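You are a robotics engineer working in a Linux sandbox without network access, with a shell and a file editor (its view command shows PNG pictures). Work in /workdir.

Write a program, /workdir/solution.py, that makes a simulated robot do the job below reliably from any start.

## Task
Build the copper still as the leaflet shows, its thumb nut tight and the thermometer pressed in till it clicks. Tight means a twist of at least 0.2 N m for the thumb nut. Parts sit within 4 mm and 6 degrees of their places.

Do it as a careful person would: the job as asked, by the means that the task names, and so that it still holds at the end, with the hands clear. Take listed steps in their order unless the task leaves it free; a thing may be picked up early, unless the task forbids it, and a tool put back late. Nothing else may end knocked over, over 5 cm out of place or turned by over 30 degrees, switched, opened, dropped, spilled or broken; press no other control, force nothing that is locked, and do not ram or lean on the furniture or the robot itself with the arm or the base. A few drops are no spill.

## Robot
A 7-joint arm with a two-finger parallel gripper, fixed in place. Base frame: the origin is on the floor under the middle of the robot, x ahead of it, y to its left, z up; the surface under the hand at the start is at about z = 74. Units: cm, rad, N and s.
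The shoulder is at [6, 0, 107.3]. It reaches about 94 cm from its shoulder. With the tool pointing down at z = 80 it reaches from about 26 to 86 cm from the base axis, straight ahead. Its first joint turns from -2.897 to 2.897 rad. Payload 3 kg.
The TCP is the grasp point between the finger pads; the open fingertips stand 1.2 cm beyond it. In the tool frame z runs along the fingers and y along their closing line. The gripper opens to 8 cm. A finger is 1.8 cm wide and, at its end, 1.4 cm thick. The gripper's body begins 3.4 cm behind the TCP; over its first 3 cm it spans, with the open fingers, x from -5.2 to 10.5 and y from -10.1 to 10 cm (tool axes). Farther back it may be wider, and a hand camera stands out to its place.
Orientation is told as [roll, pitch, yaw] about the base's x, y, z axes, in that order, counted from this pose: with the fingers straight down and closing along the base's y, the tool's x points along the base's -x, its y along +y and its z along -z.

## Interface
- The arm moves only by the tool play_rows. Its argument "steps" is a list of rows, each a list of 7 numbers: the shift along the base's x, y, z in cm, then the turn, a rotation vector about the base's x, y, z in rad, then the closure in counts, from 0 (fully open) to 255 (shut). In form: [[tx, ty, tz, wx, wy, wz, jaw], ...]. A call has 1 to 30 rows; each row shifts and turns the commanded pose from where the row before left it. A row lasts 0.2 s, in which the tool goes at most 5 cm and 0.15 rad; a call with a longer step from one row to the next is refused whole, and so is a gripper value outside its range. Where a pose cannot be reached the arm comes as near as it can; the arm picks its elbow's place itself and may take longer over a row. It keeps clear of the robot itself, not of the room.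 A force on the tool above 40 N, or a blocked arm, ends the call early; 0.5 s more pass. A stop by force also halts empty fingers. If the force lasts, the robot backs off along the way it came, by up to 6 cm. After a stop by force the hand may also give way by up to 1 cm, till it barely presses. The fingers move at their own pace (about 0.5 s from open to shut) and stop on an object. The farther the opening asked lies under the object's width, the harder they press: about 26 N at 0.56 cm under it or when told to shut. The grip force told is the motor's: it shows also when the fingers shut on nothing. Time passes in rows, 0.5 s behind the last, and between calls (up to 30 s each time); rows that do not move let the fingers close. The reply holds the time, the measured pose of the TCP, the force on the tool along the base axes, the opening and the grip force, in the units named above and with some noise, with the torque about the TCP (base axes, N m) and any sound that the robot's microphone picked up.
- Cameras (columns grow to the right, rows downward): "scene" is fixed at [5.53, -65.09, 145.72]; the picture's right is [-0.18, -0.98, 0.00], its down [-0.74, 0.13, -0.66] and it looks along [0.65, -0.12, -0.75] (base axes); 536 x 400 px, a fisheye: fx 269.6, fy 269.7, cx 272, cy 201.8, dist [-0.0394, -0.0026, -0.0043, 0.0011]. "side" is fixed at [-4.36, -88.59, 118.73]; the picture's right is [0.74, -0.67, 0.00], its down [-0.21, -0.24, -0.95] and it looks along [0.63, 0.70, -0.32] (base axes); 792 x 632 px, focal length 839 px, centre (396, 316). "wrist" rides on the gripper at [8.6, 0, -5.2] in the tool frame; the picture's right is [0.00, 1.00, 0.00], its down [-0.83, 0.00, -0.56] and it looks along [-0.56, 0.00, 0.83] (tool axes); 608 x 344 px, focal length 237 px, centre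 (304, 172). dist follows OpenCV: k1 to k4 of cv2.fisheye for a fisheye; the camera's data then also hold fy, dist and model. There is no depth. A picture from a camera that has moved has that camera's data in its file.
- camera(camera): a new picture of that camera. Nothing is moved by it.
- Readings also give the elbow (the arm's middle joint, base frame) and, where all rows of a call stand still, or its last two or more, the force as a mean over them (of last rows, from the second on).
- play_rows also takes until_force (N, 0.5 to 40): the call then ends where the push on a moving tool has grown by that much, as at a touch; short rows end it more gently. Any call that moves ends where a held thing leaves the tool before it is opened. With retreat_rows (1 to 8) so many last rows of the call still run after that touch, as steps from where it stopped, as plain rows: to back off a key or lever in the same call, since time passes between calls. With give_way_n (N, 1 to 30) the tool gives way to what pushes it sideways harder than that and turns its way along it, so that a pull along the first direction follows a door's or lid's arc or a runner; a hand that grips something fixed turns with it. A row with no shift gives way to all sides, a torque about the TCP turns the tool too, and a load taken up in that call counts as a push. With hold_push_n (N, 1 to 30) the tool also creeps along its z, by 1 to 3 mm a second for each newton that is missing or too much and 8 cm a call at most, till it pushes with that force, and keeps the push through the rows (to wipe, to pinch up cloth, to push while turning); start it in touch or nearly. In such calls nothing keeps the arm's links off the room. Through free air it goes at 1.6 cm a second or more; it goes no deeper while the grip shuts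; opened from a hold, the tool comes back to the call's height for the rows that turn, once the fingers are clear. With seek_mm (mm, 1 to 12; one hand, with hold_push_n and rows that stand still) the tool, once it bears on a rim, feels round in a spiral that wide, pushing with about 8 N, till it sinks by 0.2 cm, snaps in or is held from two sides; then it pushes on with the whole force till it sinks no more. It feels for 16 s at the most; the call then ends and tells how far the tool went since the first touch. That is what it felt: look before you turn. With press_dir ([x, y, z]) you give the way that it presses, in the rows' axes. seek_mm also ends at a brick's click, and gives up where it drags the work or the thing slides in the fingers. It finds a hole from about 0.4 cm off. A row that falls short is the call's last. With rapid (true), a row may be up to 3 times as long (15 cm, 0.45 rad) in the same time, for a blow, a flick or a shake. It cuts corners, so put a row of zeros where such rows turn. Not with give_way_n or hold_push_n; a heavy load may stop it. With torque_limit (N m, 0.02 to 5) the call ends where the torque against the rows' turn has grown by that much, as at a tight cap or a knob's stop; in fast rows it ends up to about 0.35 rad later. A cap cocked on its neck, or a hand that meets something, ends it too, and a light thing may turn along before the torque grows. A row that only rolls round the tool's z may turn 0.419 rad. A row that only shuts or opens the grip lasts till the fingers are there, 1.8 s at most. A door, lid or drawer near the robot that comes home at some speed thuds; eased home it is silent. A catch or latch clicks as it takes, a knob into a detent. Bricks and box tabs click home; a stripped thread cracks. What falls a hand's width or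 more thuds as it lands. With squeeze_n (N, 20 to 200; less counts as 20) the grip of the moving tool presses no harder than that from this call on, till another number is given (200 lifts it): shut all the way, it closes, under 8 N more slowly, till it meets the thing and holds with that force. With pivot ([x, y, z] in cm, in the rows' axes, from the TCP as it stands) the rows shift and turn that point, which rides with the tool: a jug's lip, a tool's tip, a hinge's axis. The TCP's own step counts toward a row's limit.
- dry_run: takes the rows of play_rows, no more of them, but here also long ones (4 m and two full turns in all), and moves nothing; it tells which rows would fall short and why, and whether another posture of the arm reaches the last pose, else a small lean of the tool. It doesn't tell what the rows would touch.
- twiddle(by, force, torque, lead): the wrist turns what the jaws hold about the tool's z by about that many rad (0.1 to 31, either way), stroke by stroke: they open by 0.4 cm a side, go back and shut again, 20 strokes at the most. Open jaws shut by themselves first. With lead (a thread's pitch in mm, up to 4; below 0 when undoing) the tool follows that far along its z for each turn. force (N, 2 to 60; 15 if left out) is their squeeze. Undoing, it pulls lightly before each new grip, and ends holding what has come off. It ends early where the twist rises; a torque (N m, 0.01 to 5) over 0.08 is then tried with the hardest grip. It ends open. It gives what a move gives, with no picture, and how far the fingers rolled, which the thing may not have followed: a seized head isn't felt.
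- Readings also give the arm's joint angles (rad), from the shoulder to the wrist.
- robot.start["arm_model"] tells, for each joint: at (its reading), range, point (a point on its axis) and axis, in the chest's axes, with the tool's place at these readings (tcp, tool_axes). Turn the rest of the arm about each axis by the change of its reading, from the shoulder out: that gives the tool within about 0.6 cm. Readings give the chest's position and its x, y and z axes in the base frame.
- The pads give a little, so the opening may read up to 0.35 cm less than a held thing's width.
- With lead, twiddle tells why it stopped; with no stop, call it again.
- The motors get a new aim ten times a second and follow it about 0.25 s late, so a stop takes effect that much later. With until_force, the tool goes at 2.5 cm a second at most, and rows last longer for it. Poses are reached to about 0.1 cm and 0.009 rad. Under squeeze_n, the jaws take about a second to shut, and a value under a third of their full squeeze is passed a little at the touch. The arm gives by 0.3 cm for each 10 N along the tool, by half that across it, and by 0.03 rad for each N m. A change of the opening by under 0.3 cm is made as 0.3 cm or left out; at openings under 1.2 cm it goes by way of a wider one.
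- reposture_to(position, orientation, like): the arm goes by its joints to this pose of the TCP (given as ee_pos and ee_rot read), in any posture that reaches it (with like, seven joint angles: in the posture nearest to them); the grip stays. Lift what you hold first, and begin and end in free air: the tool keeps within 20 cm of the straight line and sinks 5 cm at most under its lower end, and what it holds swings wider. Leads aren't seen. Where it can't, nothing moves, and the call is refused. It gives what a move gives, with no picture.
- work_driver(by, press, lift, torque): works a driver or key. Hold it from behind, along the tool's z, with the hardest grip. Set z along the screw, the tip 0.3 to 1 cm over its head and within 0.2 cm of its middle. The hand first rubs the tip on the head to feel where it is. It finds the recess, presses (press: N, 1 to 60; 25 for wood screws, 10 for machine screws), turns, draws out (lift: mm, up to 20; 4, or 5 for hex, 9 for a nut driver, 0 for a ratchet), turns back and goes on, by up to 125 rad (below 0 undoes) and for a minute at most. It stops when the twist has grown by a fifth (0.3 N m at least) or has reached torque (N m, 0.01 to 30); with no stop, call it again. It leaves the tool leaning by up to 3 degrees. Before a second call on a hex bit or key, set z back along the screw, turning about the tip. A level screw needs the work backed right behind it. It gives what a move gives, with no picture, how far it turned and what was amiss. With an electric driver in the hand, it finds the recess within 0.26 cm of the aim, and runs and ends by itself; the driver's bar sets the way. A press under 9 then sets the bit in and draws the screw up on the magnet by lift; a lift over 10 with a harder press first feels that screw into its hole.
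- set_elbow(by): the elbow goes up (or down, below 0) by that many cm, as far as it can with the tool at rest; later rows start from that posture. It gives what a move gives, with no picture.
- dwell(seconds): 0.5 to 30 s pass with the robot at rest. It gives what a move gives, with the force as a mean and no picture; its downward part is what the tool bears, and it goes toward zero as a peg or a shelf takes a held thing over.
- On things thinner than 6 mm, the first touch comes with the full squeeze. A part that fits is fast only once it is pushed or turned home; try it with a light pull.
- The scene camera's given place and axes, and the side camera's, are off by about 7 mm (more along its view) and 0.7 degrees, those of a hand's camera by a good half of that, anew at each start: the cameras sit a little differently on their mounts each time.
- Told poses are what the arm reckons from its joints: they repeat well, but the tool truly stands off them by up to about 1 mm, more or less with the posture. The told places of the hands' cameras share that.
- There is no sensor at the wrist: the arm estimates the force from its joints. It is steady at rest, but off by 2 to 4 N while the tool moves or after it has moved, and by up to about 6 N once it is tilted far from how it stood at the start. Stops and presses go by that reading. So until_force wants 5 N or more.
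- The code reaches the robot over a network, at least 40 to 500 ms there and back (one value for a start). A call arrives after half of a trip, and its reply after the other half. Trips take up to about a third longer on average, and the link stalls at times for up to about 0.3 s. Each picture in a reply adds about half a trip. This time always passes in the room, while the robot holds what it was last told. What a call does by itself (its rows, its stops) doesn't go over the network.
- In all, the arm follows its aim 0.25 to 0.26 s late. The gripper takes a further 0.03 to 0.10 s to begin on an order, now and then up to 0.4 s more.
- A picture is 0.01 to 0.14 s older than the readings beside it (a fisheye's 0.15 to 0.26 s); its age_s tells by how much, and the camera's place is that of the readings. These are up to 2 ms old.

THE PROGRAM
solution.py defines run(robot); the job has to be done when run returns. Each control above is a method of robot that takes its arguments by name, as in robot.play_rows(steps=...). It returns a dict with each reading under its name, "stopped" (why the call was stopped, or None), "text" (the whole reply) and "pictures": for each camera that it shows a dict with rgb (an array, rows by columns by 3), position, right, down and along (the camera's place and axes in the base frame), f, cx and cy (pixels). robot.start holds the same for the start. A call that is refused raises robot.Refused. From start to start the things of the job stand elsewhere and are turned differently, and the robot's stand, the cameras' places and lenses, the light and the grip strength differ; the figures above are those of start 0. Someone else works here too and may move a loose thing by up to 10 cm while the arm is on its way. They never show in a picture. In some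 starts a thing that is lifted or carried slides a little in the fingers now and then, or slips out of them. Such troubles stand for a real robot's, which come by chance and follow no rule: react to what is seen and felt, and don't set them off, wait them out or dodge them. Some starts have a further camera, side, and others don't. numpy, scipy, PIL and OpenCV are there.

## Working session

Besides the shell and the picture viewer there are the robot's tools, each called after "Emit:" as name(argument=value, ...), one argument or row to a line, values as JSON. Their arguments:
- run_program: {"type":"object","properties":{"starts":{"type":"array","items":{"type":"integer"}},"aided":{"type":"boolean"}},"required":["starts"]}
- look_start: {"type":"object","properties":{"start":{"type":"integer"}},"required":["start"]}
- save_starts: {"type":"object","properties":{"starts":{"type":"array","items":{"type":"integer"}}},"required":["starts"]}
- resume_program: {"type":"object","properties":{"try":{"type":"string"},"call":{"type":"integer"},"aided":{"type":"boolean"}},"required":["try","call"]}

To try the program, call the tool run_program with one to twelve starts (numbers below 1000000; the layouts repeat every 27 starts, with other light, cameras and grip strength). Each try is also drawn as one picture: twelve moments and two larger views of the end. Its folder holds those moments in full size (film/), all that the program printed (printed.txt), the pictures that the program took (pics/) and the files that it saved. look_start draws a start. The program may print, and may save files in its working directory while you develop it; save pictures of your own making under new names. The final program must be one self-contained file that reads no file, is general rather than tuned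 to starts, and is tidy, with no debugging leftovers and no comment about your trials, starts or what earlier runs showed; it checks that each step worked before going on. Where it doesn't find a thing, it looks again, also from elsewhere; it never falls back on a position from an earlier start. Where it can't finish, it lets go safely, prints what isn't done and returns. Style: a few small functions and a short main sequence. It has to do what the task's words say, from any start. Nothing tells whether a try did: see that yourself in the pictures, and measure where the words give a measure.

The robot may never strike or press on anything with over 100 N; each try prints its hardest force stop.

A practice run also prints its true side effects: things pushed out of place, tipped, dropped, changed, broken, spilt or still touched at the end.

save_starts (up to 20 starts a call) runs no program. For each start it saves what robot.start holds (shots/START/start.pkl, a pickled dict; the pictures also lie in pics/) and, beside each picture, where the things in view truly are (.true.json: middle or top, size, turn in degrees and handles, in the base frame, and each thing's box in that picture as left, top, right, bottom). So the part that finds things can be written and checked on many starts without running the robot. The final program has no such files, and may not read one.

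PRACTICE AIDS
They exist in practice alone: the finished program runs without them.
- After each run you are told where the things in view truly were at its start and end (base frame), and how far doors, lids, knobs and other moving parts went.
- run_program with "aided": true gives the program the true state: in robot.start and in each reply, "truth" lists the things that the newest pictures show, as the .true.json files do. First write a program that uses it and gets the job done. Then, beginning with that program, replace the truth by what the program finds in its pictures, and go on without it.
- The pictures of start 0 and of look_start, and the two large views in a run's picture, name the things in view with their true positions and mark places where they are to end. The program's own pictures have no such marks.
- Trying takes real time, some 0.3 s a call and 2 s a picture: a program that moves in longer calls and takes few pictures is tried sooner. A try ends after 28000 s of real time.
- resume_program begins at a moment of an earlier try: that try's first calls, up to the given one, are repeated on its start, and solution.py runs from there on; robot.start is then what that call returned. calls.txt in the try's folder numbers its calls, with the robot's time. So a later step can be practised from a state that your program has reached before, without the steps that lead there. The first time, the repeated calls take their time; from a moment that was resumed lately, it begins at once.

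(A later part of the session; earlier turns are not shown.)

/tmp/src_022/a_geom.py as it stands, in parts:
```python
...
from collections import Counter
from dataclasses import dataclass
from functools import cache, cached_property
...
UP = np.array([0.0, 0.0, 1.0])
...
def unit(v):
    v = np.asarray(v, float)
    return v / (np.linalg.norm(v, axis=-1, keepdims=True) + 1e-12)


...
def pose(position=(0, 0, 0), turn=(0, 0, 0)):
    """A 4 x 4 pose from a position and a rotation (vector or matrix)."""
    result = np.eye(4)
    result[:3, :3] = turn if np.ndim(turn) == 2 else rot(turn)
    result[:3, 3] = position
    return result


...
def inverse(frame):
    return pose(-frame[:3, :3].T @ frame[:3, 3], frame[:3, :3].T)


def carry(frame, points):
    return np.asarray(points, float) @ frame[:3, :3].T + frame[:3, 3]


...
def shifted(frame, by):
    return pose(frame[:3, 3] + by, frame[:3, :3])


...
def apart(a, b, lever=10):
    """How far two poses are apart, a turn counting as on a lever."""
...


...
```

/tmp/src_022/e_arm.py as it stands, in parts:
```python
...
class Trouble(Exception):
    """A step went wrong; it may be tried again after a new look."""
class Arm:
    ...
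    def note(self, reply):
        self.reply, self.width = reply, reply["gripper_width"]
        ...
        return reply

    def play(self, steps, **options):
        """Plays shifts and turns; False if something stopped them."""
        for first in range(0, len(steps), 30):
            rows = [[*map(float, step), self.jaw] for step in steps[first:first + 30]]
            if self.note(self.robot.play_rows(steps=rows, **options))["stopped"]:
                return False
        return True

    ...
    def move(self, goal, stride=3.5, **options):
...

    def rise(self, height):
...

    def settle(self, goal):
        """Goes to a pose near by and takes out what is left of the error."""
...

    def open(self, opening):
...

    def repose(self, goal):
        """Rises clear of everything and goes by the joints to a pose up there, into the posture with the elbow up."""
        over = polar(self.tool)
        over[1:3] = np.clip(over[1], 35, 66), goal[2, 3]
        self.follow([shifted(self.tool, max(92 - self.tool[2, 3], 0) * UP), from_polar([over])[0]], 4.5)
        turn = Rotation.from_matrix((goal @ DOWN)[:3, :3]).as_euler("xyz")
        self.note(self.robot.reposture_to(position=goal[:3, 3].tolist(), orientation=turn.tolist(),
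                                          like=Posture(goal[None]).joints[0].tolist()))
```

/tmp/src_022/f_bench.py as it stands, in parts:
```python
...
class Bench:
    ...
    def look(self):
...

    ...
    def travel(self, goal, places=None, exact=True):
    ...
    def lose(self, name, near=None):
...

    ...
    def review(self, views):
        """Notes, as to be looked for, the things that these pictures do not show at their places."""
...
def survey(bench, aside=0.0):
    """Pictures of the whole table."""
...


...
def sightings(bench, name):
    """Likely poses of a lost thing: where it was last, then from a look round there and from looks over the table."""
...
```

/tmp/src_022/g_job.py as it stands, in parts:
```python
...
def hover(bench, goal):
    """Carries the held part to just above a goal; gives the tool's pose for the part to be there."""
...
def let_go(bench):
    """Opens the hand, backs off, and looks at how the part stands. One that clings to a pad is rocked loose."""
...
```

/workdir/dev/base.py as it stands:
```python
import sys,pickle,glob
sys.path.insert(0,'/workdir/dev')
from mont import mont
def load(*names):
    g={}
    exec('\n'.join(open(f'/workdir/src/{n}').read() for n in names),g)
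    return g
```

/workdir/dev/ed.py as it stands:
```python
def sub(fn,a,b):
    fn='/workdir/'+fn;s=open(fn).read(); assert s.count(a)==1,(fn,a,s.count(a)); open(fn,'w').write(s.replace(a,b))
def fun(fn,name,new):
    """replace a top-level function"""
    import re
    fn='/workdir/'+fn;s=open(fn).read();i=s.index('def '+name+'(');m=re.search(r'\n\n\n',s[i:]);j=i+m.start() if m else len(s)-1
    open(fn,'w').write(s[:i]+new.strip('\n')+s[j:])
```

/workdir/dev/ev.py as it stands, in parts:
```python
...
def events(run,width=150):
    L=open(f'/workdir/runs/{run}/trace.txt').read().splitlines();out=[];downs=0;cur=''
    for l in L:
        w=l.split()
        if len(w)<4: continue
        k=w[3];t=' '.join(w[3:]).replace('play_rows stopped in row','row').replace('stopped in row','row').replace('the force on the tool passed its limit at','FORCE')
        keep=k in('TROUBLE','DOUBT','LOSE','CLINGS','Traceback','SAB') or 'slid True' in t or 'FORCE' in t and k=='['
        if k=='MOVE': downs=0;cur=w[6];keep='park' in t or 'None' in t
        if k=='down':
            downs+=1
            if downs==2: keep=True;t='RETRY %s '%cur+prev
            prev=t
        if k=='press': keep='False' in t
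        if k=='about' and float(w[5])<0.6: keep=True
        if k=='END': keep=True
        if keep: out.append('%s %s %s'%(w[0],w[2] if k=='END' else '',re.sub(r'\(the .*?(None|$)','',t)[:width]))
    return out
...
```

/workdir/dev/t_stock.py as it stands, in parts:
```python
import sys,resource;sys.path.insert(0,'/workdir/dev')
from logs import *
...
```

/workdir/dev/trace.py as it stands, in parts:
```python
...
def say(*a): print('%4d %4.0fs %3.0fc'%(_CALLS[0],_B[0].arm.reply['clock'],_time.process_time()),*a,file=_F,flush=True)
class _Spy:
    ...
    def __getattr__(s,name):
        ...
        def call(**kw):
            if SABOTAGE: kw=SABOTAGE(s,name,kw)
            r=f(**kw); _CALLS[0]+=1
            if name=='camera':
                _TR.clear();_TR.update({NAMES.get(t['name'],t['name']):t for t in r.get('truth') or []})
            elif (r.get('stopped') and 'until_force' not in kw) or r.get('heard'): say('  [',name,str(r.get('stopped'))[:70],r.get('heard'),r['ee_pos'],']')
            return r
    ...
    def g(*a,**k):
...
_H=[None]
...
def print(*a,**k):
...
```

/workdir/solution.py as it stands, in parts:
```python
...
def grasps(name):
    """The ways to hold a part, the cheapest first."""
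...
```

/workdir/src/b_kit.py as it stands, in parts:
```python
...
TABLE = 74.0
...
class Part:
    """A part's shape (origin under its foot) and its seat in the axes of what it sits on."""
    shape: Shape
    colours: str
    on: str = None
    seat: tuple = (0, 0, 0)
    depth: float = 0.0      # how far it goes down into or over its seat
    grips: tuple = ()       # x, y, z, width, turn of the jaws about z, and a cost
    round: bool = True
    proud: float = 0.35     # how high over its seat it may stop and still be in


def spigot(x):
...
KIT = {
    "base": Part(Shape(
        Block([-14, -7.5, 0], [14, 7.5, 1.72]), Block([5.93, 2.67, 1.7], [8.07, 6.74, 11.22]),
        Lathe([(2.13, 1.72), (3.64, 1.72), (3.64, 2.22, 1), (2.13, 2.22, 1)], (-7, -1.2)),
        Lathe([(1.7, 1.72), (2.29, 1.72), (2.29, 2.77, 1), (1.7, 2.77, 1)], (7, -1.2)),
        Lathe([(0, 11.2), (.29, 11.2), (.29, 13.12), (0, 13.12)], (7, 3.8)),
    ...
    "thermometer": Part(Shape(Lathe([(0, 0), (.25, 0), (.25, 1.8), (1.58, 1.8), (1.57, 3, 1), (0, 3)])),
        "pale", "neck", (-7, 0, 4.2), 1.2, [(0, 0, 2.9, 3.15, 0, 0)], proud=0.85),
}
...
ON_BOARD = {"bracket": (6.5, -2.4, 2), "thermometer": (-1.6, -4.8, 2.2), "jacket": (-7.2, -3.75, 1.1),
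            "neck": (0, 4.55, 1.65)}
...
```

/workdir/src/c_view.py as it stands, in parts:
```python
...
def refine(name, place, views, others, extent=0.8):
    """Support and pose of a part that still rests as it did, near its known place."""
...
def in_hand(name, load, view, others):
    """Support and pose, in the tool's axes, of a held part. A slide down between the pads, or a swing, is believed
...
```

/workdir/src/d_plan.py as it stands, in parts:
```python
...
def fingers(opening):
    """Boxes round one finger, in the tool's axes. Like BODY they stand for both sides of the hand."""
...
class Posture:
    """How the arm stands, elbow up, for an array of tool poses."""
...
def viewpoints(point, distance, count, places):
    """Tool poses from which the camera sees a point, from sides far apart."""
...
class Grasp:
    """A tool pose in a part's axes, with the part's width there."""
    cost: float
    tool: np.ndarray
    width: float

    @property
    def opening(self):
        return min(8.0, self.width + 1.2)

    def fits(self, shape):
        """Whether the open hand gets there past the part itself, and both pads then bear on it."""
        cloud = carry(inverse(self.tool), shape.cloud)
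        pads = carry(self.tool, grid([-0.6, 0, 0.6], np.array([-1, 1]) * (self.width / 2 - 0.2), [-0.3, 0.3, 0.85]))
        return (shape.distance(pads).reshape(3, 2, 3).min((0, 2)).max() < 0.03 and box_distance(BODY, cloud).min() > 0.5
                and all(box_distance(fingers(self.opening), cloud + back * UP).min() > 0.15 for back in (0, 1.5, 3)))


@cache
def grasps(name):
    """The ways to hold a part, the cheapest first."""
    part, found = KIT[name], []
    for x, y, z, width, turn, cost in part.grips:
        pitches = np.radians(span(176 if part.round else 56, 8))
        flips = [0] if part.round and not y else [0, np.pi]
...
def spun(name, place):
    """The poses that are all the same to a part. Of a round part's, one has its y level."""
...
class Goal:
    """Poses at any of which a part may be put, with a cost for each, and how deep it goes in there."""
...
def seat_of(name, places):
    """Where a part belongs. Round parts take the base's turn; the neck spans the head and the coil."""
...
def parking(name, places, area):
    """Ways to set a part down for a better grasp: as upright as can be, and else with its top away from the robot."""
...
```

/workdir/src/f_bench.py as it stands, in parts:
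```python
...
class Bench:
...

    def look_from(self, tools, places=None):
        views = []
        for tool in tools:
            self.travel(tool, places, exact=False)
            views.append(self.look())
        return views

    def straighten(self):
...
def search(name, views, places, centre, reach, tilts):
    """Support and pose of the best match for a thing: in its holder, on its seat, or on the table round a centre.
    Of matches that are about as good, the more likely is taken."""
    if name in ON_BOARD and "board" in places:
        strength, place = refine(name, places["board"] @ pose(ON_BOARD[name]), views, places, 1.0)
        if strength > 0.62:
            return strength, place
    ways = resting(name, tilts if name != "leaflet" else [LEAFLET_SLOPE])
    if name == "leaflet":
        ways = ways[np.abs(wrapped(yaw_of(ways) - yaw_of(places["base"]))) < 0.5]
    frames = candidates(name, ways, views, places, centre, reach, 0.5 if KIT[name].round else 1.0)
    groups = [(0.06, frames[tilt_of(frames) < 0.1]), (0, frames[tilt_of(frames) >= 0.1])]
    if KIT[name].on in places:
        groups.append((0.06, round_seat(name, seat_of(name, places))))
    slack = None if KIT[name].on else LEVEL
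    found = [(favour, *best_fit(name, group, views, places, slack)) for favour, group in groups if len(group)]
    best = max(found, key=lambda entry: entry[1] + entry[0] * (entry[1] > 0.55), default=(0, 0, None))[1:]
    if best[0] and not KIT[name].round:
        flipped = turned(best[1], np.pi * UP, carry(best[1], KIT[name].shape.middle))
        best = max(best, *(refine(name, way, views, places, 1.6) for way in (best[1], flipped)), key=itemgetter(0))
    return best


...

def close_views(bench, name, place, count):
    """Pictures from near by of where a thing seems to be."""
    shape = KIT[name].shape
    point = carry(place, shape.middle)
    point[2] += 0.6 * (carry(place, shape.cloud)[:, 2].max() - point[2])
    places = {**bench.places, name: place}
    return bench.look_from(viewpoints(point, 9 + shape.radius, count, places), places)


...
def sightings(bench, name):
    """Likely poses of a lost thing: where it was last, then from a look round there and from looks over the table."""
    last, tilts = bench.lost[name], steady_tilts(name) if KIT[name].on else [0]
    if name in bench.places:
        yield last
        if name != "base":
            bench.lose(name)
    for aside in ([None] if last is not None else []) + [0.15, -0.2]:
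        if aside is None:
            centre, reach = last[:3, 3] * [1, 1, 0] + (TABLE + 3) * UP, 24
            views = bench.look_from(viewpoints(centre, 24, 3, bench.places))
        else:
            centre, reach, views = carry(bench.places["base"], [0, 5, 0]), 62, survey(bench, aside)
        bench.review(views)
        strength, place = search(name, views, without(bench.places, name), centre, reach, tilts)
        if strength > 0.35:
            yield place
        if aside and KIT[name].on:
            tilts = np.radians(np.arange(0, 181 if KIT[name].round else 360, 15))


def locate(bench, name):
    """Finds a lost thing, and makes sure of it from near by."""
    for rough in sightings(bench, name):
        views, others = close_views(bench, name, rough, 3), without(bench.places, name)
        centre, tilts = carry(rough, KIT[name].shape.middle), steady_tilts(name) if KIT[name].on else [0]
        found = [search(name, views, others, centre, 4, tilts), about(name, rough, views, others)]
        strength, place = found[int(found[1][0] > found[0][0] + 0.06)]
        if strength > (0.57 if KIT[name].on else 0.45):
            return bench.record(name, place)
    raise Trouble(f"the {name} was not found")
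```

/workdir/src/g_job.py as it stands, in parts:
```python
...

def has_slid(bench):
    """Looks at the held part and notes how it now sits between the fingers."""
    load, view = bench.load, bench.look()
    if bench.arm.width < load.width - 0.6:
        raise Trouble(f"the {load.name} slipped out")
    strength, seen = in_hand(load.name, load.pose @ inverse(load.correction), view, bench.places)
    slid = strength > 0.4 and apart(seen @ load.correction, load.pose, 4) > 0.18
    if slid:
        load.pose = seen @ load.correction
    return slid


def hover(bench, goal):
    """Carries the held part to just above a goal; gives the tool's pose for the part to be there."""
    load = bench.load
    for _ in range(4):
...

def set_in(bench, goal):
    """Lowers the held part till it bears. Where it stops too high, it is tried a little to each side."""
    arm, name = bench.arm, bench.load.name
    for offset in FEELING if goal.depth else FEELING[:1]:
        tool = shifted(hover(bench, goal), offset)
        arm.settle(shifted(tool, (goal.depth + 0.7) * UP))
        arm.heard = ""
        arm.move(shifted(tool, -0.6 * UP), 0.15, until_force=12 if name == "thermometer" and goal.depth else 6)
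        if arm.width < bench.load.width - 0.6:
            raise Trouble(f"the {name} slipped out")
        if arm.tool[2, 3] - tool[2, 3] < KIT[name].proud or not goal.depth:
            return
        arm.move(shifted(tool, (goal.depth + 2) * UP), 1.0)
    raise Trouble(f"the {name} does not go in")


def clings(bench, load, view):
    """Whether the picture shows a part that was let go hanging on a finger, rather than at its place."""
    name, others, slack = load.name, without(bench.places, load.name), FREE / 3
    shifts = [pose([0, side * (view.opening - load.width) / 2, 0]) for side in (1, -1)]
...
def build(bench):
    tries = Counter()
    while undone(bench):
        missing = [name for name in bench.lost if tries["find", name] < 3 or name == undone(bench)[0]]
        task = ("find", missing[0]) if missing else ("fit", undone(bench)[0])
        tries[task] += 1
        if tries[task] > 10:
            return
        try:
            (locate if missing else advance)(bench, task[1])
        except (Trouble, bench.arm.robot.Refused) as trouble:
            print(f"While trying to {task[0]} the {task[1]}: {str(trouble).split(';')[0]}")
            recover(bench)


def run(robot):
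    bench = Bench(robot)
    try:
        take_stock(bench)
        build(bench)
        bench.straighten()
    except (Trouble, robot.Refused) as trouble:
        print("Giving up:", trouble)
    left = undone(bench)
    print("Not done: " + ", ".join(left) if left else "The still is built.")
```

```bash
cd /workdir && cat > /tmp/e.py <<'E'
import sys;sys.path.insert(0,'/workdir/dev')
from ed import *
D='src/d_plan.py'
fun(D,'seating','''
def dead_centre(name, base):
    """A part's pose if it, and every part under it, sat in the very middle of its play."""
    return dead_centre(KIT[name].on, base) @ pose(KIT[name].seat) if KIT[name].on else base


def seating(name, places):
    """The goal for a part on its seat. Its play is used to keep small offsets from adding up."""
    seat = seat_of(name, places)
    drift = (seat - dead_centre(name, places["base"]))[:3, 3] * [1, 1, 0]
    frames = spun(name, shifted(seat, -unit(drift) * min(np.linalg.norm(drift), KIT[name].play)))
    return Goal(frames, np.zeros(len(frames)), KIT[name].depth)
''')
K='src/b_kit.py'
sub(K,"still be in\n","still be in\n    play: float = 0.12      # how far it can be set off the middle of its seat\n")
sub(K,"[(0, 0, 2.9, 3.15, 0, 0)], proud=0.85)","[(0, 0, 2.9, 3.15, 0, 0)], proud=0.85, play=0)")
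A='src/e_arm.py'
sub(A,'''    def play(self, steps, **options):''','''    @property
    def holding(self):
        return self.jaw == 255 and self.width > 0.3

    def play(self, steps, **options):''')
sub(A,'''        self.note(self.robot.reposture_to(position=goal[:3, 3].tolist(), orientation=turn.tolist(),
                                          like=Posture(goal[None]).joints[0].tolist()))''',
'''        try:
            self.note(self.robot.reposture_to(position=goal[:3, 3].tolist(), orientation=turn.tolist(),
                                              like=Posture(goal[None]).joints[0].tolist()))
        except self.robot.Refused as refusal:
            raise Trouble(refusal) from None''')
B='src/f_bench.py'
sub(B,'''    def look_from(self, tools, places=None):
        views = []
        for tool in tools:
            self.travel(tool, places, exact=False)
            views.append(self.look())
        return views
''','''    @property
    def obstacles(self):
        """The things at their places, and the lost ones where they were last."""
        return {name: place for name, place in {**self.lost, **self.places}.items() if place is not None}

    def look_from(self, tools):
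        views = []
        for tool in tools:
            self.travel(tool, self.obstacles, exact=False)
            views.append(self.look())
        return views

    def look_round(self, spot):
        """Pictures of the table round a spot, which are checked for things that have left their places."""
        views = self.look_from(viewpoints(np.array([*spot[:2], TABLE + 3]), 24, 3, self.obstacles))
        self.review(views)
        return views
''')
fun(B,'close_views','''
def close_views(bench, name, place, count):
    """Pictures from near by of where a thing seems to be."""
    shape = KIT[name].shape
    point = carry(place, shape.middle)
    point[2] += 0.6 * (carry(place, shape.cloud)[:, 2].max() - point[2])
    return bench.look_from(viewpoints(point, 9 + shape.radius, count, bench.obstacles))
''')
sub(B,'''    if name in ON_BOARD and "board" in places:
        strength, place = refine(''','''    if not views:
        return 0.0, None
    if name in ON_BOARD and "board" in places:
        strength, place = refine(''')
sub(B,'''            centre, reach = last[:3, 3] * [1, 1, 0] + (TABLE + 3) * UP, 24
            views = bench.look_from(viewpoints(centre, 24, 3, bench.places))
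        else:
            centre, reach, views = carry(bench.places["base"], [0, 5, 0]), 62, survey(bench, aside)
        bench.review(views)
''','''            centre, reach, views = last[:3, 3], 24, bench.look_round(last[:3, 3])
        else:
            centre, reach, views = carry(bench.places["base"], [0, 5, 0]), 62, survey(bench, aside)
''')
sub(B,'''    for rough in sightings(bench, name):
        views, others''','''    for rough in sightings(bench, name):
        bench.lost[name] = rough
        views, others''')
J='src/g_job.py'
fun(J,'has_slid','''
def has_slid(bench):
    """Looks at the held part and notes how it now sits between the fingers."""
    load, view = bench.load, bench.look()
    if not bench.arm.holding:
        raise Trouble(f"the {load.name} slipped out")
    strength, seen = in_hand(load.name, load.pose @ inverse(load.correction), view, bench.places)
    narrowed, load.width = load.width - bench.arm.width, bench.arm.width
    if narrowed > 0.6 and strength < 0.4:
        raise Trouble(f"the {load.name} has shifted in the fingers")
    slid = strength > 0.4 and apart(seen @ load.correction, load.pose, 4) > 0.18
    if slid:
        load.pose = seen @ load.correction
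    return slid
''')
fun(J,'set_in','''
def set_in(bench, goal):
    """Lowers the held part till it bears. Where it stops too high, it feels round for the way in."""
    arm, name = bench.arm, bench.load.name
    for _ in range(2):
        tool = hover(bench, goal)
        arm.settle(shifted(tool, (goal.depth + 0.7) * UP))
        arm.heard = ""
        arm.move(shifted(tool, -0.6 * UP), 0.15, until_force=12 if name == "thermometer" and goal.depth else 6)
        for _ in range(2):
            if goal.depth and arm.holding and arm.tool[2, 3] - tool[2, 3] > KIT[name].proud:
                arm.play([np.zeros(6)] * 3, hold_push_n=8, seek_mm=4, press_dir=[0, 0, -1])
        if not arm.holding:
            raise Trouble(f"the {name} slipped out")
        if not goal.depth or arm.tool[2, 3] - tool[2, 3] < max(KIT[name].proud, 0.75):
            return
        arm.rise(tool[2, 3] + goal.depth + 2 - arm.tool[2, 3])
    raise Trouble(f"the {name} does not go in")
''')
fun(J,'recover','''
def put_aside(bench):
    """Sets the held part down on a free spot; if the fingers would meet the table, from just above it."""
    load = bench.load
    spots = parking(load.name, {**bench.places, load.name: bench.arm.tool @ load.pose}, bench.area)
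    frames = np.concatenate([spots.frames, pose(1.5 * UP) @ spots.frames])
    bench.arm.rise(2)
    set_in(bench, Goal(frames, np.r_[spots.costs, spots.costs + 60], spots.depth))
    let_go(bench)


def recover(bench):
    """After trouble: sets down what is still held, gets the hand clear, and looks for what was in the way."""
    arm, spot = bench.arm, bench.arm.tool[:3, 3]
    for _ in range(2):
        if bench.load and arm.holding:
            with suppress(Trouble):
                put_aside(bench)
    if bench.load:
        if arm.holding:
            arm.move(shifted(arm.tool, (TABLE - arm.tool[2, 3]) * UP), 0.4, until_force=6)
        bench.lose(bench.load.name, arm.tool @ bench.load.pose)
        bench.load = None
    arm.open(np.clip(arm.width + 1, 3, 8))
    if arm.tool[2, 3] < TABLE + 32:
        arm.move(arm.tool @ pose(-4 * UP), 1.5)
        arm.rise(4)
    if not bench.lost:
        with suppress(Trouble):
            bench.look_round(spot)
''')
sub(J,"except (Trouble, bench.arm.robot.Refused) as trouble:","except Trouble as trouble:")
sub(J,"except (Trouble, robot.Refused) as trouble:","except Trouble as trouble:")
sub('src/a_geom.py','from dataclasses import','from contextlib import suppress\nfrom dataclasses import')
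E
python /tmp/e.py && sed -n '/^def sightings/,$p' src/f_bench.py
```

```text
def sightings(bench, name):
    """Likely poses of a lost thing: where it was last, then from a look round there and from looks over the table."""
    last, tilts = bench.lost[name], steady_tilts(name) if KIT[name].on else [0]
    if name in bench.places:
        yield last
        if name != "base":
            bench.lose(name)
    for aside in ([None] if last is not None else []) + [0.15, -0.2]:
        if aside is None:
            centre, reach, views = last[:3, 3], 24, bench.look_round(last[:3, 3])
        else:
            centre, reach, views = carry(bench.places["base"], [0, 5, 0]), 62, survey(bench, aside)
        strength, place = search(name, views, without(bench.places, name), centre, reach, tilts)
        if strength > 0.35:
            yield place
        if aside and KIT[name].on:
            tilts = np.radians(np.arange(0, 181 if KIT[name].round else 360, 15))


def locate(bench, name):
    """Finds a lost thing, and makes sure of it from near by."""
    for rough in sightings(bench, name):
        bench.lost[name] = rough
        views, others = close_views(bench, name, rough, 3), without(bench.places, name)
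        centre, tilts = carry(rough, KIT[name].shape.middle), steady_tilts(name) if KIT[name].on else [0]
        found = [search(name, views, others, centre, 4, tilts), about(name, rough, views, others)]
        strength, place = found[int(found[1][0] > found[0][0] + 0.06)]
        if strength > (0.57 if KIT[name].on else 0.45):
            return bench.record(name, place)
    raise Trouble(f"the {name} was not found")
```

```bash
cd /workdir && cat > /tmp/e.py <<'E'
import sys;sys.path.insert(0,'/workdir/dev')
from ed import *
B='src/f_bench.py'
sub(B,'''    def look_from(self, tools):
        views = []
        for tool in tools:
            self.travel(tool, self.obstacles, exact=False)''','''    def look_from(self, tools, places=None):
        views = []
        for tool in tools:
            self.travel(tool, places or self.obstacles, exact=False)''')
sub(B,'''    return bench.look_from(viewpoints(point, 9 + shape.radius, count, bench.obstacles))''',
'''    places = {**bench.obstacles, name: place}
    return bench.look_from(viewpoints(point, 9 + shape.radius, count, places), places)''')
sub(B,"        bench.lost[name] = rough\n","")
T='dev/trace.py'
sub(T,"""            elif (r.get('stopped') and 'until_force' not in kw)""","""            elif 'seek_mm' in kw: say('SEEK',_B[0].load.name,np.array(r['ee_pos'])-_H[0][:3,3],str(r['stopped'])[17:70],r.get('heard') or '')
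            elif (r.get('stopped') and 'until_force' not in kw)""")
sub('dev/ev.py',"'Traceback','SAB')","'Traceback','SAB','SEEK')")
E
python /tmp/e.py && export OMP_NUM_THREADS=1 OPENBLAS_NUM_THREADS=1 && python dev/mk.py truth trace && python -m pyflakes solution.py 2>/dev/null | head; cat dev/t_plan.py | head -40; cat > /tmp/a.py <<'E'
import sys;sys.path.insert(0,'/workdir/dev')
from logs import *
for n in ('head','bracket','neck'):
    G=grasps(n);print(n,len(G),Counter((round(g.width,2),)+tuple(np.round(g.tool[:2,3]).tolist()) for g in G).most_common(30))
print([ (round(g.cost,1),g.tool[:3,3]) for g in grasps('head')[:3]])
E
python /tmp/a.py
```

```text
from base import *
import time,os
globals().update(load('a_geom.py','b_kit.py','c_view.py','d_plan.py','../dev/truth.py'))
np.set_printoptions(precision=2,suppress=True,linewidth=200)
A=pickle.load(open('dev/allT.pkl','rb'))
def layout(s):
    T={}
    for k in A:
        if k%27==s: T.update(A[k])
    for r in (f'006_start{s}',):
        if os.path.exists(f'runs/{r}/log.pkl'): T.update(pickle.load(open(f'runs/{r}/log.pkl','rb'))[1])
    P=tplaces(T.values())
    if 'still leaflet' in T:
        t=T['still leaflet'];P['leaflet']=pose([*t['centre'][:2],74],np.radians(t['yaw'])*UP)@pose([0,-9.65,0.15],(np.radians(60),0,0))
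    if 'board' not in P: P['board']=shifted(P['bracket']@pose([-6.5,2.4,0]),-2*UP)
    if s==23:
        t=T['swan neck'];P['neck']=pose([*t['centre'][:2],74],np.radians(t['yaw'])*UP)@resting('neck',[np.radians(93)])[0]
    return P
def desc(c,G): return f'{c:.1f}'+('' if G is None or abs(G.tool[2,2])>.999 else f'/{np.degrees(np.arccos(-G.tool[2,2])):.0f}')
if __name__=='__main__':
  t=time.time();print({n:len(grasps(n)) for n in STEPS},time.time()-t)
  for s in map(int,sys.argv[1:]):
    P=layout(s)
    if 'base' not in P: print(s,'no base');continue
    area=Delaunay([p[:2,3] for p in P.values()])
    out=[];t=time.time()
    for n in STEPS:
        for k in range(4):
            if n not in P: out.append(n+'?');break
            m,g=next_move(n,P,area)
            if m is None: out.append(n+' STUCK');break
            c,G,a=plan(m,g,P);b=g.frames[burden(g.frames@G.tool,G.opening,without(P,m),g.costs).argmin()]
            home=g.costs.max()==0
            if c>9 or not home: out.append(f'{m[:4]} '+('' if home else f'PARK({n[:4]}) {carry(inverse(P["base"]),b[:3,3]).round()} ')+desc(c,G)+f' {G.tool[:2,3].round()}')
            P[m]=b
            if home: break
        P[n]=seat_of(n,P)
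    print(s,', '.join(out),round(time.time()-t,1),flush=True)
head 73 [((2.15, 0.0, 0.0), 55), ((2.15, -1.0, 0.0), 9), ((2.15, 1.0, 0.0), 9)]
bracket 327 [((4.8, 0.0, 0.0), 56), ((4.8, 0.0, 1.0), 47), ((4.8, 0.0, 4.0), 47), ((4.8, 0.0, 3.0), 46), ((4.8, 0.0, -2.0), 42), ((0.96, 0.0, -5.0), 34), ((4.8, 0.0, 2.0), 27), ((4.8, -0.0, -3.0), 16), ((4.8, -0.0, -1.0), 4), ((4.8, 0.0, 5.0), 4), ((0.96, -1.0, -5.0), 2), ((0.96, 1.0, -5.0), 2)]
neck 1096 [((1.1, 3.0, 0.0), 220), ((1.56, -7.0, 0.0), 203), ((1.1, -2.0, 0.0), 187), ((1.1, 0.0, 0.0), 179), ((1.1, 5.0, 0.0), 56), ((1.1, -4.0, 0.0), 42), ((2.06, 7.0, 0.0), 24), ((1.1, 0.0, -1.0), 22), ((1.1, 0.0, 1.0), 22), ((1.56, -8.0, 0.0), 20), ((1.1, 3.0, -1.0), 16), ((1.1, 3.0, 1.0), 16), ((1.1, -3.0, -0.0), 15), ((1.1, -2.0, -1.0), 13), ((1.1, -2.0, 1.0), 13), ((1.56, -6.0, 0.0), 10), ((1.1, 6.0, -0.0), 8), ((1.1, -3.0, -1.0), 6), ((1.1, -3.0, 1.0), 6), ((2.06, 7.0, -1.0), 6), ((2.06, 7.0, 1.0), 6), ((1.1, 4.0, 0.0), 2), ((1.1, 2.0, 1.0), 2), ((1.1, 2.0, -1.0), 2)]
[(np.float64(0.0), array([0. , 0. , 7.6])), (np.float64(0.2), array([0.  , 0.  , 7.71])), (np.float64(0.2), array([0.  , 0.  , 7.71]))]
```

```bash
cd /workdir && export OMP_NUM_THREADS=1 OPENBLAS_NUM_THREADS=1; (python dev/t_plan.py 0 1 2 3 4 5 6 7 8 9 10 11 12 13 > /tmp/o1.txt 2>&1 &  python dev/t_plan.py 14 15 16 17 18 19 20 21 22 23 24 25 26 > /tmp/o2.txt 2>&1; wait); cat /tmp/o1.txt /tmp/o2.txt | cut -c1-330 | grep -v "^{"
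```

```text
0  18.2
1 neck PARK(coil) [-32. -11.   0.] 13.1 [-7.  0.] 24.4
2 brac PARK(brac) [-35. -11.   0.] 9.1 [0. 0.], jack PARK(nut) [24. 18.  1.] 0.0 [0. 0.] 22.4
3 brac 15.7 [ 0. -5.] 14.0
4  13.9
5 ther PARK(brac) [-31.  -9.   0.] 18.1/16 [0. 0.], brac PARK(brac) [-22. -14.   0.] 24.2/24 [-0. -5.], neck PARK(jack) [-30.  10.   0.] 8.6/18 [3. 0.] 30.0
6  14.6
7  13.2
8  14.1
9  13.2
10 nut 10.2/40 [0. 0.] 15.3
11  14.7
12 no base
13  13.3
14  17.9
15  13.7
16 no base
17 brac PARK(brac) [-33.  -7.   0.] 22.2/16 [-0. -5.], neck 12.8/16 [-7. -0.] 23.5
18 brac 15.6 [ 0. -5.] 16.6
19  13.3
20  13.6
21  14.8
22 neck 10.2/24 [-7.  0.] 51.2
23 neck 27.8/94 [-2.  1.] 35.3
24 no base
25  15.3
26  13.8
```

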